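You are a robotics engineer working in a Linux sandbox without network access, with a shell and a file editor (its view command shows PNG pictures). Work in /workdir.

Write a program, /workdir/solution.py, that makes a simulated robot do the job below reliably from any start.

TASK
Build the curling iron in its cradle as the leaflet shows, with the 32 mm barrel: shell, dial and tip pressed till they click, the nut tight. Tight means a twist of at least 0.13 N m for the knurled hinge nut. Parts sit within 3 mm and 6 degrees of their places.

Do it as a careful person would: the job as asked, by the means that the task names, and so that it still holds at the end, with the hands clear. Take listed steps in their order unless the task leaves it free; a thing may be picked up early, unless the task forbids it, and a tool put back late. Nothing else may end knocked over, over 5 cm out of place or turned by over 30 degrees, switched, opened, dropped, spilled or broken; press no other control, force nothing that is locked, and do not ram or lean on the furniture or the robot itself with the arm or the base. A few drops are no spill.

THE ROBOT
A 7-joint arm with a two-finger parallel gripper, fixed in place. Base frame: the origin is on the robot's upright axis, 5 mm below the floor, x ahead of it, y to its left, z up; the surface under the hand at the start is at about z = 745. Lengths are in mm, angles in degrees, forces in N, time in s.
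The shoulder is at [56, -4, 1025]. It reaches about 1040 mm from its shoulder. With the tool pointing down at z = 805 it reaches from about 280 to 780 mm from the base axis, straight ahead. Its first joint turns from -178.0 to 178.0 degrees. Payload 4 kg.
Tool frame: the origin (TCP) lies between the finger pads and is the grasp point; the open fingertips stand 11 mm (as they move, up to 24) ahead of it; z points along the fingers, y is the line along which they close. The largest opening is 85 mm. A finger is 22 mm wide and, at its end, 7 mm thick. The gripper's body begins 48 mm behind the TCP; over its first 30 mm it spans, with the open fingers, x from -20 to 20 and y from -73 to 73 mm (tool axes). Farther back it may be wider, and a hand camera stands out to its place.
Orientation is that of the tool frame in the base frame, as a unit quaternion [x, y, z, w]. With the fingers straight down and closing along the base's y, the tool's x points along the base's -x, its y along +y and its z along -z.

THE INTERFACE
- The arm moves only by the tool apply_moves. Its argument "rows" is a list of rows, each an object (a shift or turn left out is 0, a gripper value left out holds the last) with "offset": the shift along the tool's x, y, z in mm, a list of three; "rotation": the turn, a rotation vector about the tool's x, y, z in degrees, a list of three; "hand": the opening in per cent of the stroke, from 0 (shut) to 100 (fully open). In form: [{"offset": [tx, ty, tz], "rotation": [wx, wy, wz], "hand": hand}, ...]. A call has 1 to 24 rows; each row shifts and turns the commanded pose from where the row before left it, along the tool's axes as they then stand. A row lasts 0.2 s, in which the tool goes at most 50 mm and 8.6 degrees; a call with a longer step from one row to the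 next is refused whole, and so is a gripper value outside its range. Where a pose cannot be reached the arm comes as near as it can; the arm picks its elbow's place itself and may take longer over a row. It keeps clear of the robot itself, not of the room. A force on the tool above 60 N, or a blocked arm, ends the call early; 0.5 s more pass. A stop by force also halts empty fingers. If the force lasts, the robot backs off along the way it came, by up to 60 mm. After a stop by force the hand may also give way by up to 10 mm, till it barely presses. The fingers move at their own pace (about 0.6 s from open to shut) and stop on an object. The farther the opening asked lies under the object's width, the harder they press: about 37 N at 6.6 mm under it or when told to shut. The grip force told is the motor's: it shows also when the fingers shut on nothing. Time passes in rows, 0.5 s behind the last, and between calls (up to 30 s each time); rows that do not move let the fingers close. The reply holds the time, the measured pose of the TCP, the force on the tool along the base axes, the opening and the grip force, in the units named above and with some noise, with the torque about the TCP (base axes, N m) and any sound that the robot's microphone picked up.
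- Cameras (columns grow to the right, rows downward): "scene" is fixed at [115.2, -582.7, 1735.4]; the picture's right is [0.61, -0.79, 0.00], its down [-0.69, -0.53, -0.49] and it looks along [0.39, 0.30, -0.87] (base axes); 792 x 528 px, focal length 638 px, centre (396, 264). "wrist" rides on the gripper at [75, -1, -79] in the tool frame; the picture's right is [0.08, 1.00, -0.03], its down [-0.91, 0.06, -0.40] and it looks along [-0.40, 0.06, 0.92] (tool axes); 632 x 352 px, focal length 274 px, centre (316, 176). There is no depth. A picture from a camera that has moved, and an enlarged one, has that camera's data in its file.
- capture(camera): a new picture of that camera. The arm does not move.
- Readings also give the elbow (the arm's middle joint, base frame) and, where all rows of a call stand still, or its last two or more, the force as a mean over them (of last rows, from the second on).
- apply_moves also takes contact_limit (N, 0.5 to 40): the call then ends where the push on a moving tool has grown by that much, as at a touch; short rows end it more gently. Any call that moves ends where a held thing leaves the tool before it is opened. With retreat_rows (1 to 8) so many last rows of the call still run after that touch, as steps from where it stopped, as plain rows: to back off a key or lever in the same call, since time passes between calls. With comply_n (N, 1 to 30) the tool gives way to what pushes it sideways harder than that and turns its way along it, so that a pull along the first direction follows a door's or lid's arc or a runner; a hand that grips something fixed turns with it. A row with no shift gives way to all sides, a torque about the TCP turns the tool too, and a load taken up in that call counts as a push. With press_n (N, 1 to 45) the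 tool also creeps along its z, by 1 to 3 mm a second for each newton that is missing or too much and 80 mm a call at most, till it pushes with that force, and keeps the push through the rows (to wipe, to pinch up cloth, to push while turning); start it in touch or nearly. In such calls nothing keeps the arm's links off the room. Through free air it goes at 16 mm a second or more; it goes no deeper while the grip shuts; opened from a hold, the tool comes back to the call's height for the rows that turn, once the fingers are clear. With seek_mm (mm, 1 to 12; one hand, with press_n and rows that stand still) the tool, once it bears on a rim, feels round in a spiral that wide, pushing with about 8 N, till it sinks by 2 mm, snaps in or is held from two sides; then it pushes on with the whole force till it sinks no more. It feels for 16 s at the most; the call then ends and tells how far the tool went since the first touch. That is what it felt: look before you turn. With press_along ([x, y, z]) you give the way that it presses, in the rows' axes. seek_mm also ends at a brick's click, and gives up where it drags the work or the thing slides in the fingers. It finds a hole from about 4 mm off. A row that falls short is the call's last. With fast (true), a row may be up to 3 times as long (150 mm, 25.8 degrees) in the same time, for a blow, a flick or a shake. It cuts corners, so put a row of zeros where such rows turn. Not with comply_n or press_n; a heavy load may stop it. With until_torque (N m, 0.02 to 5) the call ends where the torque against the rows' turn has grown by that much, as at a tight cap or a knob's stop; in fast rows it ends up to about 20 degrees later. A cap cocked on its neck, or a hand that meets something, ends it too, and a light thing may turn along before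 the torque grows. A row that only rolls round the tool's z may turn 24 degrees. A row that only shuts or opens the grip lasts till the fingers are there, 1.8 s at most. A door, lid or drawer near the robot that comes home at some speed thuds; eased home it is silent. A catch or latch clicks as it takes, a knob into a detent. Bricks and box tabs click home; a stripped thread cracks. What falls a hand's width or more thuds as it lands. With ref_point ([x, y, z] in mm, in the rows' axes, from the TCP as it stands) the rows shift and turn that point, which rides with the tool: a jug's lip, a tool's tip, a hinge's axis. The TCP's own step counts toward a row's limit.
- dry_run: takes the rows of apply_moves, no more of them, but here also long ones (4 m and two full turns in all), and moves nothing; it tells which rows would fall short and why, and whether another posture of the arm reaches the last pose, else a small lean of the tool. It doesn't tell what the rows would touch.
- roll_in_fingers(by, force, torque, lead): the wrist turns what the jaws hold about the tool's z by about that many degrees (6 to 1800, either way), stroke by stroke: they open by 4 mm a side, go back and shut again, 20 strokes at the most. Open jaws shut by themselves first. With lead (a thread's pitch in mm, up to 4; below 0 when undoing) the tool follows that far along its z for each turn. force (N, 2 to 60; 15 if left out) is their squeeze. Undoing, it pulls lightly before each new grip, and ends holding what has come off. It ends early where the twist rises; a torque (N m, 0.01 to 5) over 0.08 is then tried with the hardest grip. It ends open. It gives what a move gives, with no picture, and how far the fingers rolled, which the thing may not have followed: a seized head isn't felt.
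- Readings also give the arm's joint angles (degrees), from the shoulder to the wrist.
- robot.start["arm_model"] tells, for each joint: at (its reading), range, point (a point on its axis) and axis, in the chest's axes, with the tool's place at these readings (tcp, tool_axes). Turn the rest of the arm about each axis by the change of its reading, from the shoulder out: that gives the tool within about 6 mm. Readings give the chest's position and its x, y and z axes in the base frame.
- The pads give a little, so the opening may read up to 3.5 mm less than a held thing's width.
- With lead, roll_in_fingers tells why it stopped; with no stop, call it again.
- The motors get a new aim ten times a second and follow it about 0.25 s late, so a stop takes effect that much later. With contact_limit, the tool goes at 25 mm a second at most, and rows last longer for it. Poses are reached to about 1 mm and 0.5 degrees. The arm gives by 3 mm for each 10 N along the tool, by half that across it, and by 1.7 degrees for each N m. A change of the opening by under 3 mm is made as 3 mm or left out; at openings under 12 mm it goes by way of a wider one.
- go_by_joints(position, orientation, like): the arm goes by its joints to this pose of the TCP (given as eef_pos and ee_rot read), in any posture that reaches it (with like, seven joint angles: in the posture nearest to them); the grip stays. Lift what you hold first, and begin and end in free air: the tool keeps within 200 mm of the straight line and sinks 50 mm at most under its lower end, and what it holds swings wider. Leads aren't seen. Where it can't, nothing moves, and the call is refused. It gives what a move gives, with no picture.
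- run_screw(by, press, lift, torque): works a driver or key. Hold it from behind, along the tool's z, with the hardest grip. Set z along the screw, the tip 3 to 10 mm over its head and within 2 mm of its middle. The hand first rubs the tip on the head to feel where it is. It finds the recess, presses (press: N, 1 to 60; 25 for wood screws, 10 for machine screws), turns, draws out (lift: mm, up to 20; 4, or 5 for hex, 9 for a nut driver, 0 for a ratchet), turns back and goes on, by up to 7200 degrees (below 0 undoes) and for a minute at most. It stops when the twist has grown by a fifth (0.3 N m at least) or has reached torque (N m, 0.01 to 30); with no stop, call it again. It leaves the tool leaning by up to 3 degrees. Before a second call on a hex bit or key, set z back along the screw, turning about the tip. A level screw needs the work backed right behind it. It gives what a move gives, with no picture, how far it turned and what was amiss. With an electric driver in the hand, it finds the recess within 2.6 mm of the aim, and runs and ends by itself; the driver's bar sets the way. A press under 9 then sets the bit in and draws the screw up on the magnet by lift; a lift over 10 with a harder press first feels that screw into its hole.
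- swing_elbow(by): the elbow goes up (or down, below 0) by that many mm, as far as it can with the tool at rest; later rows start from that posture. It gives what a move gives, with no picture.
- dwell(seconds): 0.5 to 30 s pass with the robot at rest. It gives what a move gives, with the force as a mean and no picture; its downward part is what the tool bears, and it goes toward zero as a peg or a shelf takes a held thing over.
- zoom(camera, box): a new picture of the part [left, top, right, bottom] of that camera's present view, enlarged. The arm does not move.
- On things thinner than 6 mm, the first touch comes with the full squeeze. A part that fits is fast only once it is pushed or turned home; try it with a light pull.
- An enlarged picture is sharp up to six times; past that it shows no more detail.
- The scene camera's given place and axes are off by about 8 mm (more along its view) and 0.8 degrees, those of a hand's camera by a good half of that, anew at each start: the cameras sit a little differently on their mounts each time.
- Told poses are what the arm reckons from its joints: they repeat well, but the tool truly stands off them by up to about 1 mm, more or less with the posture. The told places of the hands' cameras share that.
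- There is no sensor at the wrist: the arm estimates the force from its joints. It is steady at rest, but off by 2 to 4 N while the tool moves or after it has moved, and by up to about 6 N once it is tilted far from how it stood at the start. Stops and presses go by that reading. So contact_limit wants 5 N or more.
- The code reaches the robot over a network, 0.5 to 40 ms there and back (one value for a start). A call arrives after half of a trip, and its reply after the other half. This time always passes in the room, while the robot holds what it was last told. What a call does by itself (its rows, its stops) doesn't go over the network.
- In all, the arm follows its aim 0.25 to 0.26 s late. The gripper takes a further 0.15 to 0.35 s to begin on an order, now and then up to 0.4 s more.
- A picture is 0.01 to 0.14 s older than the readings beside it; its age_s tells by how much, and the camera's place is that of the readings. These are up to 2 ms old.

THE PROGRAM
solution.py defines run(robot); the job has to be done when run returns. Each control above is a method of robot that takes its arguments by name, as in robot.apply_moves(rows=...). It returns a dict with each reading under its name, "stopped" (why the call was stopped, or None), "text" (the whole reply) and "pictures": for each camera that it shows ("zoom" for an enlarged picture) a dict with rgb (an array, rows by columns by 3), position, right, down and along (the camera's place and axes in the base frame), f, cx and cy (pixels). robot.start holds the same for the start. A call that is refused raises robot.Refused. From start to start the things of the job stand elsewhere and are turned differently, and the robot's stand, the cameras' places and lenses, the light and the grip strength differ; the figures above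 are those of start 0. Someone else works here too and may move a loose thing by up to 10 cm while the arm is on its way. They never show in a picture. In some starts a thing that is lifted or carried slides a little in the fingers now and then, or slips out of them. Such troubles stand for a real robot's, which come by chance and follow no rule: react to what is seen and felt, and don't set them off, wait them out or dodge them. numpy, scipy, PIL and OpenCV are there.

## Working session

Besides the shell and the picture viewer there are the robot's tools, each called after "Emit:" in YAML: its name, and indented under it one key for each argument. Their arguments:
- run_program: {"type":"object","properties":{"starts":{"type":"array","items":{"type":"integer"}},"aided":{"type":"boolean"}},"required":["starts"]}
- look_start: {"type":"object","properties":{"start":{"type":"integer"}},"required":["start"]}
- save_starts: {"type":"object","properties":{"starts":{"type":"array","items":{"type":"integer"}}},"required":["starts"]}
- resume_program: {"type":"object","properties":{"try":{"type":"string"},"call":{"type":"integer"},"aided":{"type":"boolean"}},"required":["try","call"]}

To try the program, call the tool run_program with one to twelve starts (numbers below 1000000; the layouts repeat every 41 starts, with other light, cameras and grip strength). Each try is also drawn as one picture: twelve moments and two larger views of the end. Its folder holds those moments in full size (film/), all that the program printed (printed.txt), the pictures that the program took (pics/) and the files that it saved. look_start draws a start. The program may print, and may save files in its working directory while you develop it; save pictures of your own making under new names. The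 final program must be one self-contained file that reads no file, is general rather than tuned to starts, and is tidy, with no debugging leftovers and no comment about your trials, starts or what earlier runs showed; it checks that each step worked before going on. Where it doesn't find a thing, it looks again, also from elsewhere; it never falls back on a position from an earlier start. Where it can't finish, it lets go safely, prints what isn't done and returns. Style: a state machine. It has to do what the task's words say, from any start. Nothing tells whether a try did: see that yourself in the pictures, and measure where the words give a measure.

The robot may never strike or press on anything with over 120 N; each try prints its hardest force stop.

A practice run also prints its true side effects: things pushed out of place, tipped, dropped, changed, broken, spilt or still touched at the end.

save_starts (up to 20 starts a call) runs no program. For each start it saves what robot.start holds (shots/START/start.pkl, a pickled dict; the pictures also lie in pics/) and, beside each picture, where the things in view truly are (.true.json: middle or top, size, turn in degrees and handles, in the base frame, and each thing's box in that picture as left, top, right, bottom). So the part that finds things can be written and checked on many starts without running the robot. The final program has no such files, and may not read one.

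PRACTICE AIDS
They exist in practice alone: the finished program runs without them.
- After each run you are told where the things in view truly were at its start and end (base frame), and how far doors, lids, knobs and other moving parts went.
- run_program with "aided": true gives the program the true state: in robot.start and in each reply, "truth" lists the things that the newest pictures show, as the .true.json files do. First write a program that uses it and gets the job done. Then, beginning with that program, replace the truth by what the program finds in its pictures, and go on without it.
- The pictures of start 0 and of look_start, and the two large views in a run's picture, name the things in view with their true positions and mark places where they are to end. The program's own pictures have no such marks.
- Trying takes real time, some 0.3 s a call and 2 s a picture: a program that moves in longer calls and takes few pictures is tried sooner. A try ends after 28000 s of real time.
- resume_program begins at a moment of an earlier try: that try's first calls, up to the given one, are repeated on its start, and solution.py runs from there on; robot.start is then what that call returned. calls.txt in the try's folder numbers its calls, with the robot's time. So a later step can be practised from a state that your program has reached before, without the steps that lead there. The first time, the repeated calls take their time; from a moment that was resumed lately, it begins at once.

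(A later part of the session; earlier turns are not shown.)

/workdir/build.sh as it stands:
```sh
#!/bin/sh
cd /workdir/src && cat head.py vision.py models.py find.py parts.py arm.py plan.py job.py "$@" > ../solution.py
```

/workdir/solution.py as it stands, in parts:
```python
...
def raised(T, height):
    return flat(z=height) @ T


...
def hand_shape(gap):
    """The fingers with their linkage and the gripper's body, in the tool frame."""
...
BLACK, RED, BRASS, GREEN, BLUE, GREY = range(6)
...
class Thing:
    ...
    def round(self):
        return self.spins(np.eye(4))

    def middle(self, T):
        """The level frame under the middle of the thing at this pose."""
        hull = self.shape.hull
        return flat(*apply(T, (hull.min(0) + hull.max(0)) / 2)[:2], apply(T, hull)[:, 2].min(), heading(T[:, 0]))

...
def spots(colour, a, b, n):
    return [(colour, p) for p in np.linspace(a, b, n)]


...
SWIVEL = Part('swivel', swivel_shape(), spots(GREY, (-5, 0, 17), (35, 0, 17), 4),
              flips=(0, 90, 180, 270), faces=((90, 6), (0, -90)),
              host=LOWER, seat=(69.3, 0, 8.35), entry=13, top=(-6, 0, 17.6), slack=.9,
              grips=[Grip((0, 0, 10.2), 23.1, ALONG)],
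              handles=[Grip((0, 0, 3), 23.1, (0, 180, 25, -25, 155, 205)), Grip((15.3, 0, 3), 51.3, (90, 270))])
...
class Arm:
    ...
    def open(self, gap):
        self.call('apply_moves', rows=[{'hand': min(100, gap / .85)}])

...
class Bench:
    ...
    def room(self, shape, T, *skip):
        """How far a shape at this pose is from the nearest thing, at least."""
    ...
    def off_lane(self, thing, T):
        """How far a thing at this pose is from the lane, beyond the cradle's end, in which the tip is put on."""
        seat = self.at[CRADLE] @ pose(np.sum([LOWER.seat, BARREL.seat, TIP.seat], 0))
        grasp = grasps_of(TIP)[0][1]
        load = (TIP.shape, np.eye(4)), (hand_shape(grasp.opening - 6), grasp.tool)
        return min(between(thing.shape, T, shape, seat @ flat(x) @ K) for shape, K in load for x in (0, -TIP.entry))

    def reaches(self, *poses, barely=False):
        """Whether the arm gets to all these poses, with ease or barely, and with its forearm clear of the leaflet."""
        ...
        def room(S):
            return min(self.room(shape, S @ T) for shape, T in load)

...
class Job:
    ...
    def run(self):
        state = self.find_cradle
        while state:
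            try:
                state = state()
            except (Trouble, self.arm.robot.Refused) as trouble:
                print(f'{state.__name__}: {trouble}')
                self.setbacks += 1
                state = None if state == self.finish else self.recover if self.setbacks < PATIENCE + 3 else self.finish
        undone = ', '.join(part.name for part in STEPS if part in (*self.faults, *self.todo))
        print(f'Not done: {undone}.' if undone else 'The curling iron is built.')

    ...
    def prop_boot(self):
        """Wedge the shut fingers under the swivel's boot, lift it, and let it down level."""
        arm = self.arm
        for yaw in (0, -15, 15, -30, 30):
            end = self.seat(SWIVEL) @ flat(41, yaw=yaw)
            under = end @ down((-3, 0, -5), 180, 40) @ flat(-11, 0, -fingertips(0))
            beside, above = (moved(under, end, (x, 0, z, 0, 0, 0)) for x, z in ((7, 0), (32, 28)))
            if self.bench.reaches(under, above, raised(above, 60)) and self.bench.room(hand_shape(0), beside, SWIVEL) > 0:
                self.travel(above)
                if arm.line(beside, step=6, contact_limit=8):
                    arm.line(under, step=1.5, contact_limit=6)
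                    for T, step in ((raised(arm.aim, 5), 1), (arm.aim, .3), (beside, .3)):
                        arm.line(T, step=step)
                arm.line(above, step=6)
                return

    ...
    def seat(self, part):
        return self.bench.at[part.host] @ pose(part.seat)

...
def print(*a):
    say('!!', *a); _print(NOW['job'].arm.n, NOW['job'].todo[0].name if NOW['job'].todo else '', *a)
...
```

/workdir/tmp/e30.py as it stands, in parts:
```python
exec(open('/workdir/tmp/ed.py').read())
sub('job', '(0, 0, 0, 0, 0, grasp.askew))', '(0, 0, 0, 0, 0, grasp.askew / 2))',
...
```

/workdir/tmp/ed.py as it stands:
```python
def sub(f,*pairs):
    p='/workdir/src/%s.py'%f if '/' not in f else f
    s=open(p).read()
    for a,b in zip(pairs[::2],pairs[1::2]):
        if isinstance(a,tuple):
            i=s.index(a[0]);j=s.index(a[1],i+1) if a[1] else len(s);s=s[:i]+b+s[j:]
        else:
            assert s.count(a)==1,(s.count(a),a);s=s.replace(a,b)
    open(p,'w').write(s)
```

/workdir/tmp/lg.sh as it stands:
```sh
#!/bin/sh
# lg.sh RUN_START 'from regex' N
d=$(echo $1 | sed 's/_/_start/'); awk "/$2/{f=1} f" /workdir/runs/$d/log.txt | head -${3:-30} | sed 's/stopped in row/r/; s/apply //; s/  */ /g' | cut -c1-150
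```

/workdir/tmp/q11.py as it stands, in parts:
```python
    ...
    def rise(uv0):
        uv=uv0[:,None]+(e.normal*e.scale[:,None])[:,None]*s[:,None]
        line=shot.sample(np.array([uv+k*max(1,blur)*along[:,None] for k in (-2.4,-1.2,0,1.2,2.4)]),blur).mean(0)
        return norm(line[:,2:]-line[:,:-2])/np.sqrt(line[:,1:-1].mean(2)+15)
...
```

```bash
cd /workdir && tmp/lg.sh 065_293 'TAKE swivel' 80 | grep -v sight_cradle | sed 's/rot .*F/F/; s/gap.*//' | cut -c1-80; cat tmp/q41.py
```

```text
288 t373 cpu55 TAKE swivel polar [627. -59. 773. 15. 0. -0.] final True opening 
 291 F [0.4, 0.24, 1.99] 
 #51 sight_held swivel 1 0.82 [-0.14 -0.11 0. -0. 0. 0.12]
 #52 sight_held swivel 1 0.92 [-1.58 -0.15 1.46 -0. 0.3 0.1 ]
294 t379 cpu55 CARRY swivel 
 #53 sight_held swivel 2 0.93 [ 0.02 -0.03 -0. -0. -0. -0.05]
 #54 sight_held swivel 2 0.98 [-0.34 -0.04 0.72 -0. -1.58 -0.05]
300 t385 cpu56 INSERT swivel 
 304 6 err [0.15 0.41 5.39] F [0.4, 0.0, 1.6] 
 311 6 err [-0.49 -0.69 5.09] F [0.6, -0.3, 1.6] 
 #56 sight_held swivel 2 0.93 [ 0.12 -0. -0. -0. -0. -0.19]
 #57 sight_held swivel 2 0.94 [-0.13 -0.02 0.47 -0. -1.43 -0.2 ]
 319 6 err [ 0.3 -0.17 5.19] F [0.8, -1.5, 1.8] 
 326 6 err [-0.72 0.59 5.19] F [0.0, -0.9, 1.1] 
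 331 6 err [0.66 0.03 5.09] F [-1.1, -0.5, 0.9] 
 335 6 err [ 0.09 -0.54 5.19] F [-0.8, 0.3, 1.0] 
 #58 sight_held swivel 2 0.89 [ 0. -0.02 -0. -0. -0. -0.21]
 #59 sight_held swivel 2 0.96 [-0.29 -0.05 0.5 -0. -1.42 -0.25]
 345 6 err [-0.88 -0.38 5.39] F [-0.8, -0.8, 1.6] 
 352 6 err [-0.29 0.5 6.09] F [-0.2, -1.0, 0.9] 
 355 6 err [0.68 0.75 6.39] F [-1.1, -0.6, -0.1] 
 362 6 err [ 0.93 -0.21 5.29] F [-0.7, 0.8, 0.7] 
 #60 sight_held swivel 2 0.93 [-0.02 -0.02 -0. -0. -0. -0.15]
 #61 sight_held swivel 2 0.96 [-0.39 -0.07 0.61 -0. -1.52 -0.21]
 369 6 err [-0.12 -1.73 5.29] F [-0.6, -0.4, 1.0] 
 373 6 err [-1.14 1. 7.09] F [-0.3, 1.1, 1.2] 
 380 6 err [ 0.94 -0.63 5.09] F [0.7, 0.7, 2.3] 
 384 6 err [1.53 0.67 6.29] F [-0.6, 1.5, 0.5] 
 #62 sight_held swivel 2 0.93 [-0.03 -0.05 -0. -0. -0. -0.15]
 #63 sight_held swivel 2 0.95 [-0.34 -0.04 0.57 -0. -1.43 -0.12]
 391 6 err [-0.64 1.44 6.99] F [-1.2, 0.2, 0.7] 
 394 6 err [-1.31 -1.52 5.29] F [-1.7, -0.4, 2.6] 
 401 6 err [-0.35 -0.03 5.09] F [-0.3, 1.7, 2.7] 
 408 6 err [0.69 1.89 7.39] F [-0.3, -0.2, 2.5] 
 #64 sight_held swivel 2 0.94 [-0.01 -0.08 -0. -0. -0. -0.13]
 #65 sight_held swivel 2 0.96 [-0.39 -0.08 0.66 -0. -1.52 -0.14]
 418 6 err [-1.93 -0.34 5.29] F [0.7, -0.2, 1.0] 
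 423 6 err [ 1.52 -0.48 -1.91] F [-0.7, 0.5, 5.3] 
423 t492 cpu57 RELEASE swivel 
427 t496 cpu57 CHECK swivel 
 #67 sight_built swivel 2 0.97 [ 0.1 0.52 2.12 0.47 12.01 -0.37]
 #68 sight_built swivel 2 0.96 [ 0.09 0.54 2.2 0.52 12.3 -0.41]
 439 6 err [-4.14 0.22 5.79] F [-0.9, -0.1, 2.0] 
 #70 sight_built swivel 2 0.97 [ 0.63 -0.95 -0.19 -1.07 0.51 0.12]
 #71 sight_built swivel 2 0.97 [ 0.64 -0.96 -0.21 -1.04 0.5 0.15]
 451 6 err [-4.75 0.17 5.79] F [-0.8, -0.3, 1.4] 
 #73 sight_built swivel 2 0.98 [ 0.64 -0.47 -0.24 -0.98 0.45 0.22]
 #74 sight_built swivel 2 0.98 [ 0.64 -0.47 -0.24 -0.99 0.45 0.22]
461 t539 cpu58 INSPECT button 
461 t539 cpu58 APPROACH button 
 #75 sight button 1 0.99 [-0.69 0.18 -0.01 -0. 0. -0. ]
 #76 sight button 1 0.21 [ 5.72 1.06 -0. 0. 0. 0. ]
!! approach: the button is no longer where it was
469 t549 cpu59 RECOVER button 
469 t549 cpu59 APPROACH button 
469 t549 cpu59 LOOK_FOR_PART button 
 #77 locate button 1 0.84 [-0.44 -0.52 -0. -0. -0. 0. ]
484 t568 cpu60 APPROACH button 
 #78 sight button 1 0.94 [ 0.27 0. -0. -0. 0. -0. ]
 #79 sight button 1 0.97 [ 0.07 0.37 0.03 0. -0. -0. ]
491 t578 cpu61 TAKE button polar [ 620. -56. 772. -124. 0. -0.] final True openi
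 496 F [-0.13, 0.93, 1.56] 
 #80 sight_held button 1 0.98 [ 0.82 -0.02 0. 0. -0. -0. ]
 #81 sight_held button 1 0.98 [ 0.35 0.04 0.76 0. 0.3 -0. ]
499 t586 cpu61 CARRY button 
 #82 sight_held button 1 0.96 [-0.01 -0.08 0. -0. -0. -0. ]
 #83 sight_held button 1 0.95 [-0.39 -0.06 0.81 -0. 1.16 0. ]
 #85 sight_host board 2 0.95 [ 0.27 -0.39 -0. 0. 0. 0.44]
507 t598 cpu61 INSERT button 
 512 6 err [0.36 0.06 7.09] F [0.6, 0.8, 2.4] 
512 t603 cpu61 TWIST button 
 513 40 err [0.19 0.32 6.69] F [-0.4, 0.4, 2.3] 
 514 40 err [-0.03 0.37 5.49] F [-0.3, 0.9, 5.7] 
 515 40 err [0.04 0.49 4.79] F [-0.2, -0.8, 8.3] 
 516 40 err [0.14 0.52 3.89] F [-0.9, -1.0, 6.7] 
import re,glob,sys,numpy as np
np.set_printoptions(precision=1,suppress=True,linewidth=200)
R={}
for f in sorted(sum([glob.glob('/workdir/runs/'+g+'/log.txt') for g in sys.argv[1:]],[])):
    t=open(f).read()
    for m in re.finditer(r'CARRY (.*?) \n(.*?)(?=\n\d+ t\d+ cpu\d+ (?:RECOVER|INSPECT))',t,re.S):
        name,b=m.groups()
        if 'INSERT' not in b: continue
        ins=re.split(r'\n\d+ t\d+',b.split('INSERT')[1])[0]
        errs=[list(map(float,e.split())) for e in re.findall(r'err \[(.*?)\]',ins)]
        h=re.findall(r'sight_host.*\[(.*?)\]',b);h=list(map(float,h[0].split())) if h else [0]*6
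        s=re.findall(r'sight_built.*\[(.*?)\]',b);s=list(map(float,s[0].split())) if s else [np.nan]*6
        R.setdefault(name,[]).append([len(errs),*h[:2],*errs[-1][:2],s[0],s[1],s[4],s[5]])
for k,v in R.items():
    v=np.array(v);print(k,'tries',''.join(str(min(9,int(x))) for x in v[:,0]))
    print('    host',v[:,1:3].mean(0),v[:,1:3].std(0),'err',v[:,3:5].mean(0),v[:,3:5].std(0),'corr',[round(float(np.corrcoef(v[:,1+i],v[:,3+i])[0,1]),1) for i in (0,1)] if v[:,1].any() else '','built x,y,pitch,yaw',np.nanmean(v[:,5:],0),np.nanstd(v[:,5:],0))
```

```bash
cd /workdir && cat > tmp/e31.py <<'EOF'
exec(open('/workdir/tmp/ed.py').read())
sub('job', '''            except (Trouble, self.arm.robot.Refused) as trouble:
''', '''            except Exception as trouble:    # also a refused call; nothing may leave a part hanging in the fingers
''')
EOF
python3 tmp/e31.py; cat src/models.py; ./build.sh; awk 'length>120{n++} length>125{print FILENAME": "FNR": "length} END{print n}' solution.py; cat tmp/lint.py
```

```text
# ---------------------------------------------------------------- the things of the job
# Each stands on its z = 0, with x toward the cord end of the finished iron.

def guide(shape, lo, hi, inner, outer, top, axis=0):
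    """A wall on the cradle's plate with a lead-in on its inner side."""
    lead = inner + 1.45 * np.sign(outer - inner)
    shape.prism([(inner, 8), (outer, 8), (outer, top), (lead, top), (inner, top - 3.8)], lo, hi, axis)


def cradle_shape():
    s = Shape(3).box(-170, 199.4, -65.6, 39.4, 0, 8).box(-28.4, 170.2, -18.5, 18.5, 8, 16.8)
    for k in (-1, 1):
        guide(s, 3.6, 25.6, k * 18.35, k * 24.5, 30)
        guide(s, 145.8, 167.6, k * 18.35, k * 24.5, 30)
        guide(s, 114.85, 134.7, k * 9.9 - 44, k * 13.4 - 44, 40.2)
        s.box(-7, -1, k * 12.1, k * 19.9, 16.8, 27.5)
    guide(s, -18.5, 18.5, 170, 176.2, 24.6, axis=1)
    s.box(114.85, 134.7, -53.9, -34.1, 8, 30).box(-125.7, -105.9, -7.75, 7.75, 8, 17)
    return s.box(-192, -170, -24.5, -1.7, 0, 3.6).box(199.4, 221.4, -24.5, -1.7, 0, 3.6)


def stud(shape):
    return shape.lathe((-102.35, 0, 0), Z, [(5.2, 3), (48.2, 3), (49.2, 2)])


def dial_shaft(shape):
    return shape.lathe((-29.6, 0, 0), Z, [(16.2, 3), (34.6, 3), (35.6, 2)])


def lower_shell_shape():
    s = Shape().box(-81.15, 81.15, -12.4, 12.4, 0, 8.35)
    for k in (-1, 1):
        s.prism([(k * 12.4, 0), (k * 15.4, 0), (k * 18, 3.3), (k * 18, 17), (k * 12.4, 17)], -85.2, 85.2, 0)
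        s.box(k * 85.2, k * 81.15, -7.9, 7.9, 0, 9.3)
        for j in (-1, 1):
            s.box(j * 85.2, j * 81.15, k * 7.9, k * 12.4, 0, 17)
    s.box(-58.7, -56.4, -12.4, 12.4, 8.35, 14.8).box(55.3, 57.6, -12.4, 12.4, 8.35, 14.8)
    s.box(-112.6, -85.2, -10.7, 10.7, 0, 5.2)
    return stud(s)


def barrel_shape(radius=16):
    z = radius + .5
    s = Shape().box(-14, 12.9, -10.9, 10.9, z - 11.7, z + 16.8).ring((0, 0, z + 16.8), Z, 3.6)
    angles, corner = np.arange(6) * np.pi / 3, (radius + .3) / np.sin(np.pi / 3)
    s.prism(np.c_[corner * np.cos(angles), z + corner * np.sin(angles)], -23, -14, 0)
    s.lathe((0, 0, z), X, [(-143.3, radius - 1), (-142.3, radius), (-23, radius)])
    s.lathe((0, 0, z), X, [(-154.4, 7.9), (-143.3, 7.9)])
    return s.box(12.9, 21.9, -5.6, 5.6, z - 6, z + 6).box(21.9, 42.2, -11.7, 11.7, z - 8.2, z + 8.2)


def board_shape():
    s = Shape().box(-54.7, 54.7, -11.8, 11.8, 0, 1.6).box(-10, 13.2, -8.7, 8.7, 1.6, 18.8)
    dial_shaft(s).box(-38.4, -20.8, -7.85, 7.85, 1.6, 16.2)
    s.box(24.7, 36.3, -5.8, 5.8, 1.6, 11.3).lathe((30.5, 0, 0), Z, [(11.3, 1.85), (19.9, 1.85)])
    for k, y in product((-1, 1), (-7, 0, 7)):
        s.mark(k * 45, k * 50.8, y - 1, y + 1, 2.2)
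    return s


def swivel_shape():
    s = Shape(1.2).box(-10.3, 10.3, -11.55, 11.55, 0, 17.6)
    return s.lathe((0, 0, 9.2), X, [(10.3, 6.9), (24.4, 6.9), (26.4, 8.5), (41, 8.5)])


def button_shape():
    return Shape(1).lathe((0, 0, 0), Z, [(0, 9), (2.8, 9), (2.8, 5.9), (18, 5.9), (19, 4.9)]).ring((0, 0, 0), Z, 2.1)


def upper_shell_shape():
    side = [(18, 0), (18, 9.6), (15.8, 14.8), (10.6, 17)]
    s = Shape().prism(side + [(-y, z) for y, z in side[::-1]], -85.1, 85.1, 0, edges=False)
    for k in (-1, 1):
        s.lathe((0, k * 10.6, 9.6), X, [(-85.1, 7.4), (85.1, 7.4)], rims=False)
        s.line((k * 85.1, -10.6, 17), (k * 85.1, 10.6, 17)).line((-85.1, k * 18, 0), (85.1, k * 18, 0))
        for j in (-1, 1):
            s.line(*[(k * 85.1, j * y, z) for y, z in side])
    return s.ring((-30, 0, 17), Z, 4).ring((30, 0, 17), Z, 7).mark(61, 67.2, -9.15, 9.15, 17.4)


def dial_shape():
    return Shape(1).lathe((0, 0, 0), Z, [(0, 10.4), (14, 10.4)]).ring((0, 0, 0), Z, 3.2).ring((0, 0, 0), Z, 3.4)


def pointer_shape():
    return Shape(.3).box(-9.1, -1.7, -.85, .85, 14, 14.5)


def clamp_shape():
    s = Shape().lathe((0, 0, 0), Z, [(20.8, 10), (25, 10)]).ring((0, 0, 25), Z, 3.45)
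    s.lathe((0, -44, 8.5), X, [(78.2, 3.9), (85.5, 8.5), (177.4, 8.5), (183.6, 5.8)])
    wire = [(7, -16.5, 22.9), (13.6, -30.2, 22.7), (47, -44, 8.5), (78.2, -44, 8.5)]
    for a, b in zip(wire, wire[1:]):
        s.rod(a, b, 2.7)
    s.prism([(-8, -1.4), (-39, 5.4), (-39, 11.6), (-8, 8)], 20.8, 25)
    s.box(9, 20.5, -3.6, 3.6, 20.8, 25, at=flat(yaw=-66.6))
    arc = np.radians(np.linspace(-10.5, 63.6, 5))
    outer, inner = (np.c_[r * np.cos(arc), 3.5 + r * np.sin(arc)] for r in (18.8, 17.3))
    for i in range(4):
        s.prism([outer[i], outer[i + 1], inner[i + 1], inner[i]], -137.3, -23.8, 0, edges=False)
    for x in (-137.3, -23.8):
        s.line(*[(x, *p) for p in outer])
    for p in (outer[0], outer[-1], inner[0], inner[-1]):
        s.line((-137.3, *p), (-23.8, *p))
    return s


def nut_shape():
    s = Shape(1).lathe((0, 0, 0), Z, [(4.6, 11), (14, 10.65)]).ring((0, 0, 14), Z, 3.1)
    return s.lathe((0, 0, 0), Z, [(0, 7), (4.6, 7)]).ring((0, 0, 0), Z, 3.1)


def tip_shape():
    s = Shape(1).lathe((0, 0, 15.75), X, [(-12.9, 11.6), (-7.4, 15.75), (12.9, 15.75)], rims=False)
    for x, radius in ((-12.9, 11.6), (12.9, 15.75), (12.9, 8.35)):
        s.ring((x, 0, 15.75), X, radius)
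    return s


def leaflet_shape():
    s = Shape(8).prism([(-96.5, 0), (97, 0), (55, 265)], -210, 210, 0, edges=False)
    return s.line((-210, 55, 265), (-210, -96.5, 1), (210, -96.5, 1), (210, 55, 265), (-210, 55, 265))


def fingertips(gap):
    """How far the fingertips stand ahead of the TCP at this opening."""
    return np.interp(gap, (13, 25, 42, 59, 85), (24.3, 23.6, 21.5, 18.3, 11.3))


@lru_cache(None)
def hand_shape(gap):
    """The fingers with their linkage and the gripper's body, in the tool frame."""
    s, tip, g = Shape(), fingertips(gap), gap / 2
    for k in (-1, 1):
        s.box(-11.5, 11.5, k * (g - .6), k * (g + 6.7), tip - 37.5, tip + .3, edges=False)
        s.box(-7.5, 7.5, k * (g + 6), k * (g + 13), tip - 46, tip - 8, edges=False)
        knuckle = [(g, tip - 43), (g + 13, tip - 43), (24, -85), (4, -85)]
        link = [(g + 13, tip - 45), (g + 28, tip - 45), (58 + .35 * g, tip - 78), (58 + .35 * g, -95), (30, -95)]
        for outline, half in ((knuckle, 19.5), (link, 13.5)):
            s.prism([(k * y, z) for y, z in outline], -half, half, 0, edges=False)
    s.box(40, 104, -22, 22, -125, -90, edges=False).box(40, 95, -48, 48, -185, -135, edges=False)
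    return s.box(-20, 20, -38, 38, -80, -48, edges=False).box(-40, 40, -45, 45, -350, -78, edges=False)

solution.py: 214: 126
solution.py: 648: 127
solution.py: 1536: 127
11
import sys,dis,builtins,types
src=open(sys.argv[1] if sys.argv[1:] else '/workdir/solution.py').read()
code=compile(src,'solution.py','exec');g={'__name__':'x'};exec(code,g)
used=set();attrs=set()
def walk(c):
    for i in dis.get_instructions(c):
        if i.opname in('LOAD_GLOBAL','LOAD_NAME'):
            used.add(i.argval)
            if i.opname=='LOAD_GLOBAL' and i.argval not in g and not hasattr(builtins,i.argval): print('undefined',i.argval,'in',c.co_name,i.positions.lineno)
        if i.opname=='LOAD_ATTR': attrs.add(i.argval)
    for k in c.co_consts:
        if isinstance(k,types.CodeType): walk(k)
walk(code)
print('unused',[n for n in g if n not in used and not n.startswith('__') and n!='run'])
print('unused methods',[f'{n}.{m}' for n,c in g.items() if isinstance(c,type) and c.__module__=='x' for m,v in vars(c).items() if not m.startswith('_') and (callable(v) or isinstance(v,property)) and m not in attrs])
```

```bash
cd /workdir && awk 'length>120{print FILENAME": "$0}' src/{head,vision,models,find,parts,arm,plan,job}.py; grep -n "^# ----" solution.py; head -c 300 src/parts.py; grep -n -i -E "trial|start [0-9]|debug|truth|open\(['\"]|pickle|earlier run" solution.py
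```

```text
src/vision.py:         """Which of these points the shape hides from the eye (all in the shape's frame); a solid round the eye hides none."""
src/vision.py:         return cv2.remap(picture, where, None, cv2.INTER_LINEAR, borderMode=cv2.BORDER_REPLICATE).reshape(*uv.shape[:-1], 3)
src/vision.py:         """The best edge near the expected offset of each point: its offset, its weight, and if it plainly lies there."""
src/vision.py:         met = (worth[best] > .2) & (abs(offset[best] - expected) < .28 + 1.2 * self.pixel) & (self.rise[:, 1:-1][best] > .33)
src/find.py:             self.layers[height, step] = [np.pad(np.int8(np.clip(c, -127, 127).round()), self.RIM) for c in chain(tints, edges)]
src/parts.py:              spots(GREEN, (-42, 0, 2), (42, 0, 2), 2) + spots(BLUE, (-30, -5, 16), (-30, 5, 16), 2) + [(BLACK, (2, 0, 18))],
src/parts.py: BUTTON = Part('button', button_shape(), spots(RED, (0, 0, 6), (0, 0, 18), 2), axis=(0, 0, 1), faces=((101.5, 0), (180, 0)),
src/job.py:         """Press on a part that is put in, with the shut fingers. A light touch also draws it to the middle of its seat."""
src/job.py:             if self.bench.reaches(under, above, raised(above, 60)) and self.bench.room(hand_shape(0), beside, SWIVEL) > 0:
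src/job.py:         """The tool's pose with the part in its seat; one that is the same all round goes in with the camera toward the tip."""
src/job.py:         self.todo[-1:-1] = [spare for spare in SPARES if spare in bench.at and bench.off_lane(spare, bench.at[spare]) < 2]
15:# ---------------------------------------------------------------- poses
98:# ---------------------------------------------------------------- shapes
252:# ---------------------------------------------------------------- pictures and matching
435:# ---------------------------------------------------------------- the things of the job
579:# ---------------------------------------------------------------- finding things on the table
898:# ---------------------------------------------------------------- the arm
1095:# ---------------------------------------------------------------- planning
1288:# ---------------------------------------------------------------- the job

# A grip: where the fingertips go in the part's frame, the width there, and the headings that the camera may have.
Grip = namedtuple('Grip', 'point width yaws')
ALONG, ANY = (0, 180), tuple(sorted(range(0, 360, 15), key=lambda yaw: abs((yaw + 90) % 180 - 90)))


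@dataclass(eq=False)
class Thing:
  
```

```bash
cd /workdir && cat > tmp/e32.py <<'EOF'
exec(open('/workdir/tmp/ed.py').read())
sub('vision',
'''from the eye (all in the shape's frame); a solid round the eye hides none."""''', '''from the eye, all in its frame. A solid round the eye hides none."""''',
'''        return cv2.remap(picture, where, None, cv2.INTER_LINEAR, borderMode=cv2.BORDER_REPLICATE).reshape(*uv.shape[:-1], 3)''',
'''        found = cv2.remap(picture, where, None, cv2.INTER_LINEAR, borderMode=cv2.BORDER_REPLICATE)
        return found.reshape(*uv.shape[:-1], 3)''',
'''"""The best edge near the expected offset of each point: its offset, its weight, and if it plainly lies there."""''',
'''"""The best edge near each point's expected offset: its offset, its weight, and if it plainly lies there."""''',
'''        met = (worth[best] > .2) & (abs(offset[best] - expected) < .28 + 1.2 * self.pixel) & (self.rise[:, 1:-1][best] > .33)
        return offset[best], worth[best], met''',
'''        plain = (worth[best] > .2) & (self.rise[:, 1:-1][best] > .33)
        return offset[best], worth[best], plain & (abs(offset[best] - expected) < .28 + 1.2 * self.pixel)''')
sub('find', '''            self.layers[height, step] = [np.pad(np.int8(np.clip(c, -127, 127).round()), self.RIM) for c in chain(tints, edges)]''',
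'''            self.layers[height, step] = [np.pad(np.int8(np.clip(c, -127, 127).round()), self.RIM)
                                         for c in chain(tints, edges)]''')
sub('parts', '''             spots(GREEN, (-42, 0, 2), (42, 0, 2), 2) + spots(BLUE, (-30, -5, 16), (-30, 5, 16), 2) + [(BLACK, (2, 0, 18))],
             faces=''', '''             spots(GREEN, (-42, 0, 2), (42, 0, 2), 2) + spots(BLUE, (-30, -5, 16), (-30, 5, 16), 2)
             + [(BLACK, (2, 0, 18))], faces=''',
'''2), axis=(0, 0, 1), faces=((101.5''', '''2),
              axis=(0, 0, 1), faces=((101.5''',
'\n# A grip: where', '\n# ---------------------------------------------------------------- how each part is found, taken and put in\n\n# A grip: where')
sub('job', '''"""Press on a part that is put in, with the shut fingers. A light touch also draws it to the middle of its seat."""''',
'''"""Press on a part that is put in, with the shut fingers. A light touch also draws it to its seat's middle."""''',
'''            if self.bench.reaches(under, above, raised(above, 60)) and self.bench.room(hand_shape(0), beside, SWIVEL) > 0:''',
'''            if bench.reaches(under, above, raised(above, 60)) and bench.room(hand_shape(0), beside, SWIVEL) > 0:''',
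'''let it down level."""
        arm = self.arm''', '''let it down level."""
        arm, bench = self.arm, self.bench''',
'''"""The tool's pose with the part in its seat; one that is the same all round goes in with the camera toward the tip."""''',
'''"""The tool's pose with the part in its seat; button and nut go in with the camera toward the tip."""''',
'''        self.todo[-1:-1] = [spare for spare in SPARES if spare in bench.at and bench.off_lane(spare, bench.at[spare]) < 2]''',
'''        self.todo[-1:-1] = [spare for spare in SPARES
                            if spare in bench.at and bench.off_lane(spare, bench.at[spare]) < 2]''')
EOF
python3 tmp/e32.py; ./build.sh; python3 tmp/lint.py; awk 'length>120' solution.py; python3 - <<'EOF'
import re
s=open('/workdir/solution.py').read()
print([s[:m.start()].count('\n') for m in re.finditer(r'\n{4,}',s)], [s[:m.start()].count('\n') for m in re.finditer(r'[^\n]\n\n?(def |class |# -----)',s)])
EOF
rm -rf src_bak8; cp -r src src_bak8
```

```text
unused []
unused methods ['Job.twist', 'Job.press', 'Job.lay', 'Job.screw']
[] [12, 97, 251, 433, 436, 564, 754, 800, 902, 1118, 1134]
```

Emit:
run_program:
  starts: [28,29,30,31,32,33,34,35,36,37,38,39]

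```text
start 28: the program ran to its end; ended at 1006 s after 707 calls; force stops 0; side effects: none; picture: runs/066_start28/film.png
truly, at the start (base frame, mm): lower handle shell middle [601.0, -553.0, 758.0], turned -139.0 degrees; medium barrel middle [697.0, 151.0, 750.0], turned 92.0 degrees; control board middle [425.0, -391.0, 752.0], turned -20.0 degrees; cord swivel middle [435.0, -508.0, 743.0], turned -117.0 degrees; power button middle [590.0, -19.0, 743.0], turned 159.0 degrees; iron clamp middle [465.0, -155.0, 747.0], turned 111.0 degrees; upper handle shell middle [367.0, -511.0, 742.0], turned -87.0 degrees; heat dial middle [495.0, 47.0, 741.0], turned -6.0 degrees; knurled hinge nut middle [663.0, -445.0, 741.0], turned -64.0 degrees; cool tip middle [565.0, 144.0, 749.0], turned -167.0 degrees; thin barrel middle [630.0, 153.0, 749.0], turned 86.0 degrees
truly, at the end (base frame, mm): lower handle shell middle [645.0, -277.0, 775.0], turned -102.0 degrees; medium barrel middle [676.0, -137.0, 768.0], turned -119.0 degrees; cord swivel middle [624.0, -374.0, 767.0], turned -102.0 degrees; power button middle [636.0, -320.0, 780.0], turned -113.0 degrees; iron clamp middle [643.0, -208.0, 777.0], turned -103.0 degrees; upper handle shell middle [642.0, -291.0, 776.0], turned -102.0 degrees; heat dial middle [649.0, -262.0, 792.0], turned -103.0 degrees; knurled hinge nut middle [664.0, -191.0, 797.0], turned 15.0 degrees; cool tip middle [698.0, -39.0, 768.0], turned 115.0 degrees
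The curling iron is built.

start 29: the program ran to its end; ended at 1070 s after 755 calls; force stops 0; side effects: none; picture: runs/066_start29/film.png
truly, at the start (base frame, mm): lower handle shell middle [168.0, -808.0, 768.0], turned 127.0 degrees; medium barrel middle [700.0, -170.0, 760.0], turned 50.0 degrees; control board middle [526.0, -541.0, 761.0], turned 35.0 degrees; cord swivel middle [13.0, -722.0, 752.0], turned -178.0 degrees; power button middle [83.0, -571.0, 753.0], turned -47.0 degrees; iron clamp middle [373.0, -338.0, 757.0], turned 83.0 degrees; upper handle shell middle [205.0, -528.0, 752.0], turned -71.0 degrees; heat dial middle [765.0, 3.0, 750.0], turned -102.0 degrees; knurled hinge nut middle [537.0, -241.0, 750.0], turned -67.0 degrees; cool tip middle [624.0, -42.0, 759.0], turned 134.0 degrees; thin barrel middle [645.0, -142.0, 758.0], turned 49.0 degrees
truly, at the end (base frame, mm): lower handle shell middle [434.0, -485.0, 785.0], turned -137.0 degrees; medium barrel middle [539.0, -387.0, 778.0], turned 167.0 degrees; cord swivel middle [361.0, -553.0, 777.0], turned -137.0 degrees; power button middle [403.0, -515.0, 790.0], turned -4.0 degrees; iron clamp middle [471.0, -427.0, 787.0], turned -138.0 degrees; upper handle shell middle [423.0, -494.0, 786.0], turned -137.0 degrees; heat dial middle [446.0, -474.0, 802.0], turned -137.0 degrees; knurled hinge nut middle [498.0, -425.0, 806.0], turned -21.0 degrees; cool tip middle [612.0, -319.0, 777.0], turned 139.0 degrees
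The curling iron is built.

start 30: the program ran to its end; ended at 1200 s after 821 calls; force stops 0; side effects: none; picture: runs/066_start30/film.png
truly, at the start (base frame, mm): lower handle shell middle [368.0, -751.0, 758.0], turned -94.0 degrees; medium barrel middle [659.0, -58.0, 750.0], turned 53.0 degrees; control board middle [186.0, -574.0, 751.0], turned -114.0 degrees; cord swivel middle [126.0, -446.0, 742.0], turned -39.0 degrees; power button middle [454.0, -30.0, 743.0], turned 85.0 degrees; iron clamp middle [262.0, -306.0, 747.0], turned 65.0 degrees; upper handle shell middle [254.0, -597.0, 742.0], turned -118.0 degrees; heat dial middle [510.0, -154.0, 740.0], turned -60.0 degrees; knurled hinge nut middle [420.0, -549.0, 740.0], turned -117.0 degrees; cool tip middle [510.0, 87.0, 749.0], turned 132.0 degrees
truly, at the end (base frame, mm): lower handle shell middle [407.0, -393.0, 775.0], turned -130.0 degrees; medium barrel middle [499.0, -283.0, 768.0], turned 144.0 degrees; cord swivel middle [344.0, -469.0, 767.0], turned -130.0 degrees; power button middle [379.0, -427.0, 780.0], turned 137.0 degrees; iron clamp middle [437.0, -332.0, 777.0], turned -130.0 degrees; upper handle shell middle [398.0, -404.0, 776.0], turned -130.0 degrees; heat dial middle [417.0, -381.0, 792.0], turned -134.0 degrees; knurled hinge nut middle [463.0, -326.0, 796.0], turned 165.0 degrees; cool tip middle [563.0, -206.0, 767.0], turned 41.0 degrees
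take: stopped in row 2: the held thing left the tool; the commanded pose is now the measured one
The curling iron is built.

start 31: the program ran to its end; ended at 1714 s after 1185 calls; force stops 0; side effects: none; picture: runs/066_start31/film.png
truly, at the start (base frame, mm): lower handle shell middle [479.0, -535.0, 771.0], turned 83.0 degrees; medium barrel middle [502.0, 179.0, 763.0], turned 89.0 degrees; control board middle [637.0, -193.0, 765.0], turned 86.0 degrees; cord swivel middle [713.0, -480.0, 755.0], turned -30.0 degrees; power button middle [680.0, -50.0, 756.0], turned -54.0 degrees; iron clamp middle [389.0, -207.0, 760.0], turned 101.0 degrees; upper handle shell middle [326.0, -411.0, 755.0], turned 162.0 degrees; heat dial middle [292.0, -468.0, 754.0], turned 51.0 degrees; knurled hinge nut middle [573.0, -184.0, 754.0], turned 147.0 degrees; cool tip middle [381.0, 177.0, 762.0], turned 165.0 degrees
truly, at the end (base frame, mm): lower handle shell middle [512.0, -218.0, 788.0], turned -95.0 degrees; medium barrel middle [526.0, -74.0, 781.0], turned -96.0 degrees; control board middle [511.0, -230.0, 790.0], turned -95.0 degrees; cord swivel middle [713.0, -480.0, 755.0], turned -30.0 degrees; power button middle [680.0, -50.0, 756.0], turned -54.0 degrees; iron clamp middle [389.0, -207.0, 760.0], turned 101.0 degrees; upper handle shell middle [326.0, -411.0, 755.0], turned 162.0 degrees; heat dial middle [292.0, -468.0, 754.0], turned 51.0 degrees; knurled hinge nut middle [573.0, -184.0, 754.0], turned 147.0 degrees; cool tip middle [381.0, 177.0, 762.0], turned 165.0 degrees
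approach: the swivel cannot be reached
approach: the swivel cannot be reached
approach: the swivel cannot be reached
approach: the swivel is no longer where it was
approach: the swivel is no longer where it was
approach: the swivel is no longer where it was
look_on_work: the swivel is not in sight
Not done: swivel, button, upper shell, dial, clamp, nut, tip.

start 32: the program ran to its end; ended at 960 s after 714 calls; force stops 0; side effects: none; picture: runs/066_start32/film.png
truly, at the start (base frame, mm): lower handle shell middle [522.0, -416.0, 758.0], turned -157.0 degrees; medium barrel middle [575.0, 182.0, 750.0], turned 74.0 degrees; control board middle [354.0, -61.0, 751.0], turned 72.0 degrees; cord swivel middle [327.0, -340.0, 742.0], turned -146.0 degrees; power button middle [357.0, -450.0, 743.0], turned 47.0 degrees; iron clamp middle [404.0, -122.0, 747.0], turned -96.0 degrees; upper handle shell middle [349.0, -499.0, 742.0], turned 163.0 degrees; heat dial middle [444.0, 100.0, 741.0], turned -173.0 degrees; knurled hinge nut middle [472.0, -68.0, 741.0], turned -166.0 degrees; cool tip middle [466.0, 312.0, 749.0], turned -170.0 degrees
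truly, at the end (base frame, mm): lower handle shell middle [556.0, -189.0, 775.0], turned -101.0 degrees; medium barrel middle [583.0, -47.0, 768.0], turned -138.0 degrees; cord swivel middle [536.0, -286.0, 767.0], turned -101.0 degrees; power button middle [548.0, -232.0, 780.0], turned 124.0 degrees; iron clamp middle [552.0, -120.0, 777.0], turned -101.0 degrees; upper handle shell middle [553.0, -202.0, 776.0], turned -101.0 degrees; heat dial middle [559.0, -173.0, 792.0], turned -101.0 degrees; knurled hinge nut middle [572.0, -102.0, 796.0], turned -85.0 degrees; cool tip middle [602.0, 50.0, 768.0], turned -61.0 degrees
The curling iron is built.

start 33: the program ran to its end; ended at 1060 s after 733 calls; force stops 0; side effects: none; picture: runs/066_start33/film.png
truly, at the start (base frame, mm): lower handle shell middle [128.0, -842.0, 770.0], turned 9.0 degrees; medium barrel middle [551.0, -299.0, 762.0], turned 39.0 degrees; control board middle [-10.0, -558.0, 763.0], turned 13.0 degrees; cord swivel middle [122.0, -372.0, 754.0], turned 49.0 degrees; power button middle [34.0, -696.0, 755.0], turned 78.0 degrees; iron clamp middle [185.0, -398.0, 759.0], turned -130.0 degrees; upper handle shell middle [72.0, -785.0, 754.0], turned -170.0 degrees; heat dial middle [309.0, -410.0, 752.0], turned -8.0 degrees; knurled hinge nut middle [317.0, -256.0, 752.0], turned -9.0 degrees; cool tip middle [511.0, -159.0, 761.0], turned 155.0 degrees
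truly, at the end (base frame, mm): lower handle shell middle [246.0, -573.0, 787.0], turned -144.0 degrees; medium barrel middle [363.0, -490.0, 780.0], turned 127.0 degrees; cord swivel middle [166.0, -631.0, 779.0], turned -145.0 degrees; power button middle [211.0, -600.0, 792.0], turned 119.0 degrees; iron clamp middle [290.0, -521.0, 789.0], turned -145.0 degrees; upper handle shell middle [235.0, -582.0, 788.0], turned -145.0 degrees; heat dial middle [260.0, -564.0, 804.0], turned -144.0 degrees; knurled hinge nut middle [318.0, -522.0, 808.0], turned 38.0 degrees; cool tip middle [444.0, -431.0, 779.0], turned -114.0 degrees
The curling iron is built.

start 34: the program ran to its end; ended at 964 s after 678 calls; force stops 0; side effects: none; picture: runs/066_start34/film.png
truly, at the start (base frame, mm): lower handle shell middle [730.0, -551.0, 768.0], turned -170.0 degrees; medium barrel middle [508.0, 182.0, 760.0], turned 81.0 degrees; control board middle [320.0, -536.0, 761.0], turned 78.0 degrees; cord swivel middle [277.0, -460.0, 752.0], turned 126.0 degrees; power button middle [327.0, 110.0, 753.0], turned -16.0 degrees; iron clamp middle [352.0, -137.0, 757.0], turned 76.0 degrees; upper handle shell middle [508.0, -513.0, 752.0], turned -63.0 degrees; heat dial middle [414.0, -422.0, 750.0], turned -156.0 degrees; knurled hinge nut middle [457.0, 360.0, 750.0], turned -37.0 degrees; cool tip middle [320.0, 305.0, 759.0], turned -136.0 degrees; leaflet middle [718.0, -265.0, 876.0], turned -92.0 degrees
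truly, at the end (base frame, mm): lower handle shell middle [521.0, -215.0, 785.0], turned -93.0 degrees; medium barrel middle [528.0, -71.0, 778.0], turned 179.0 degrees; cord swivel middle [516.0, -314.0, 777.0], turned -93.0 degrees; iron clamp middle [507.0, -147.0, 787.0], turned -94.0 degrees; upper handle shell middle [520.0, -229.0, 786.0], turned -93.0 degrees; heat dial middle [522.0, -199.0, 802.0], turned -93.0 degrees; knurled hinge nut middle [525.0, -127.0, 806.0], turned 56.0 degrees; cool tip middle [532.0, 29.0, 777.0], turned 15.0 degrees; leaflet middle [718.0, -265.0, 876.0], turned -92.0 degrees
The curling iron is built.

start 35: the program ran to its end; ended at 988 s after 699 calls; force stops 0; side effects: none; picture: runs/066_start35/film.png
truly, at the start (base frame, mm): lower handle shell middle [457.0, -657.0, 761.0], turned 137.0 degrees; medium barrel middle [522.0, 110.0, 753.0], turned 65.0 degrees; control board middle [543.0, -336.0, 754.0], turned 88.0 degrees; cord swivel middle [211.0, -523.0, 745.0], turned 40.0 degrees; power button middle [434.0, 292.0, 746.0], turned 121.0 degrees; iron clamp middle [288.0, -243.0, 749.0], turned -98.0 degrees; upper handle shell middle [303.0, -626.0, 745.0], turned -128.0 degrees; heat dial middle [314.0, 34.0, 743.0], turned 164.0 degrees; knurled hinge nut middle [531.0, -428.0, 743.0], turned 117.0 degrees; cool tip middle [501.0, 278.0, 752.0], turned -158.0 degrees; leaflet middle [729.0, -290.0, 869.0], turned -100.0 degrees
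truly, at the end (base frame, mm): lower handle shell middle [467.0, -273.0, 778.0], turned -104.0 degrees; medium barrel middle [501.0, -133.0, 770.0], turned -118.0 degrees; cord swivel middle [444.0, -369.0, 770.0], turned -103.0 degrees; power button middle [458.0, -316.0, 782.0], turned -160.0 degrees; iron clamp middle [467.0, -204.0, 780.0], turned -104.0 degrees; upper handle shell middle [464.0, -286.0, 779.0], turned -104.0 degrees; heat dial middle [471.0, -258.0, 794.0], turned -104.0 degrees; cool tip middle [524.0, -36.0, 770.0], turned -140.0 degrees; leaflet middle [729.0, -290.0, 869.0], turned -100.0 degrees
The curling iron is built.

start 36: the program ran to its end; ended at 1022 s after 728 calls; force stops 0; side effects: none; picture: runs/066_start36/film.png
truly, at the start (base frame, mm): lower handle shell middle [352.0, -708.0, 762.0], turned 10.0 degrees; medium barrel middle [621.0, -70.0, 754.0], turned 43.0 degrees; control board middle [186.0, -422.0, 755.0], turned -52.0 degrees; cord swivel middle [101.0, -531.0, 746.0], turned 135.0 degrees; power button middle [82.0, -456.0, 747.0], turned -115.0 degrees; iron clamp middle [366.0, -204.0, 751.0], turned 66.0 degrees; upper handle shell middle [178.0, -613.0, 746.0], turned -13.0 degrees; heat dial middle [681.0, 157.0, 744.0], turned -34.0 degrees; knurled hinge nut middle [515.0, -143.0, 744.0], turned 92.0 degrees; cool tip middle [525.0, 96.0, 753.0], turned 153.0 degrees
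truly, at the end (base frame, mm): lower handle shell middle [416.0, -383.0, 779.0], turned -131.0 degrees; medium barrel middle [511.0, -275.0, 772.0], turned 139.0 degrees; cord swivel middle [352.0, -458.0, 771.0], turned -131.0 degrees; iron clamp middle [447.0, -323.0, 781.0], turned -131.0 degrees; upper handle shell middle [407.0, -394.0, 780.0], turned -131.0 degrees; heat dial middle [426.0, -372.0, 796.0], turned -131.0 degrees; knurled hinge nut middle [474.0, -317.0, 800.0], turned 7.0 degrees; cool tip middle [576.0, -200.0, 771.0], turned -177.0 degrees
The curling iron is built.

start 37: the program ran to its end; ended at 1185 s after 856 calls; force stops 0; side effects: none; picture: runs/066_start37/film.png
truly, at the start (base frame, mm): lower handle shell middle [417.0, -613.0, 768.0], turned -106.0 degrees; medium barrel middle [525.0, 152.0, 760.0], turned 73.0 degrees; control board middle [319.0, -489.0, 761.0], turned -89.0 degrees; cord swivel middle [208.0, -433.0, 752.0], turned 135.0 degrees; power button middle [202.0, -562.0, 753.0], turned -179.0 degrees; iron clamp middle [338.0, -173.0, 757.0], turned -88.0 degrees; upper handle shell middle [525.0, -583.0, 752.0], turned -86.0 degrees; heat dial middle [381.0, 161.0, 751.0], turned -122.0 degrees; knurled hinge nut middle [305.0, -20.0, 751.0], turned -154.0 degrees; cool tip middle [363.0, 261.0, 759.0], turned -134.0 degrees; thick barrel middle [558.0, 52.0, 763.0], turned 54.0 degrees; thin barrel middle [450.0, 148.0, 758.0], turned 86.0 degrees; leaflet middle [737.0, -196.0, 876.0], turned -120.0 degrees
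truly, at the end (base frame, mm): lower handle shell middle [465.0, -295.0, 785.0], turned -103.0 degrees; medium barrel middle [497.0, -155.0, 778.0], turned -135.0 degrees; cord swivel middle [444.0, -391.0, 777.0], turned -103.0 degrees; power button middle [456.0, -338.0, 790.0], turned -104.0 degrees; iron clamp middle [464.0, -227.0, 787.0], turned -103.0 degrees; upper handle shell middle [462.0, -309.0, 786.0], turned -103.0 degrees; heat dial middle [469.0, -279.0, 802.0], turned -102.0 degrees; knurled hinge nut middle [484.0, -209.0, 806.0], turned -73.0 degrees; cool tip middle [519.0, -57.0, 778.0], turned 44.0 degrees
carry: stopped in row 7: the held thing left the tool; the commanded pose is now the measured one
approach: the swivel is no longer where it was
The curling iron is built.

start 38: the program ran to its end; ended at 1023 s after 731 calls; force stops 0; side effects: none; picture: runs/066_start38/film.png
truly, at the start (base frame, mm): lower handle shell middle [270.0, -718.0, 755.0], turned 130.0 degrees; medium barrel middle [707.0, -180.0, 747.0], turned 31.0 degrees; control board middle [131.0, -566.0, 748.0], turned 85.0 degrees; cord swivel middle [51.0, -523.0, 739.0], turned 37.0 degrees; power button middle [562.0, -305.0, 740.0], turned 71.0 degrees; iron clamp middle [263.0, -376.0, 744.0], turned -138.0 degrees; upper handle shell middle [0.0, -701.0, 739.0], turned -89.0 degrees; heat dial middle [325.0, -660.0, 737.0], turned -103.0 degrees; knurled hinge nut middle [503.0, -148.0, 737.0], turned -26.0 degrees; cool tip middle [616.0, -40.0, 746.0], turned 175.0 degrees
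truly, at the end (base frame, mm): lower handle shell middle [395.0, -513.0, 772.0], turned -139.0 degrees; medium barrel middle [503.0, -419.0, 765.0], turned 133.0 degrees; cord swivel middle [320.0, -579.0, 764.0], turned -139.0 degrees; power button middle [362.0, -543.0, 776.0], turned 83.0 degrees; iron clamp middle [434.0, -457.0, 774.0], turned -139.0 degrees; upper handle shell middle [384.0, -523.0, 773.0], turned -139.0 degrees; heat dial middle [407.0, -504.0, 789.0], turned -139.0 degrees; knurled hinge nut middle [461.0, -456.0, 793.0], turned 16.0 degrees; cool tip middle [578.0, -353.0, 764.0], turned -178.0 degrees
The curling iron is built.

start 39: the program ran to its end; ended at 370 s after 265 calls; force stops 0; side effects: none; picture: runs/066_start39/film.png
truly, at the start (base frame, mm): lower handle shell middle [485.0, -585.0, 761.0], turned 54.0 degrees; medium barrel middle [627.0, -239.0, 753.0], turned 50.0 degrees; control board middle [267.0, -841.0, 755.0], turned 33.0 degrees; cord swivel middle [150.0, -499.0, 746.0], turned -98.0 degrees; power button middle [404.0, -174.0, 746.0], turned 148.0 degrees; iron clamp middle [332.0, -384.0, 750.0], turned 40.0 degrees; upper handle shell middle [61.0, -668.0, 745.0], turned 88.0 degrees; heat dial middle [132.0, -611.0, 744.0], turned 65.0 degrees; knurled hinge nut middle [469.0, -152.0, 744.0], turned -169.0 degrees; cool tip middle [521.0, -155.0, 752.0], turned 147.0 degrees; thin barrel middle [564.0, -186.0, 752.0], turned 48.0 degrees; thick barrel middle [692.0, -277.0, 756.0], turned 41.0 degrees
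truly, at the end (base frame, mm): lower handle shell middle [378.0, -562.0, 778.0], turned -132.0 degrees; medium barrel middle [475.0, -455.0, 771.0], turned -132.0 degrees; control board middle [600.0, -264.0, 755.0], turned 53.0 degrees; cord swivel middle [150.0, -499.0, 746.0], turned -98.0 degrees; power button middle [404.0, -174.0, 746.0], turned 148.0 degrees; iron clamp middle [332.0, -384.0, 750.0], turned 40.0 degrees; upper handle shell middle [61.0, -668.0, 745.0], turned 88.0 degrees; heat dial middle [132.0, -611.0, 744.0], turned 65.0 degrees; knurled hinge nut middle [469.0, -152.0, 744.0], turned -169.0 degrees; cool tip middle [521.0, -155.0, 752.0], turned 147.0 degrees; thin barrel middle [564.0, -186.0, 752.0], turned 48.0 degrees; thick barrel middle [692.0, -277.0, 756.0], turned 41.0 degrees
approach: out of reach
approach: out of reach
approach: out of reach
approach: out of reach
approach: out of reach
approach: out of reach
approach: out of reach
Not done: board, swivel, button, upper shell, dial, clamp, nut, tip.
```

```bash
cd /workdir && ./build.sh dev.py
```

```text
(no output)
```

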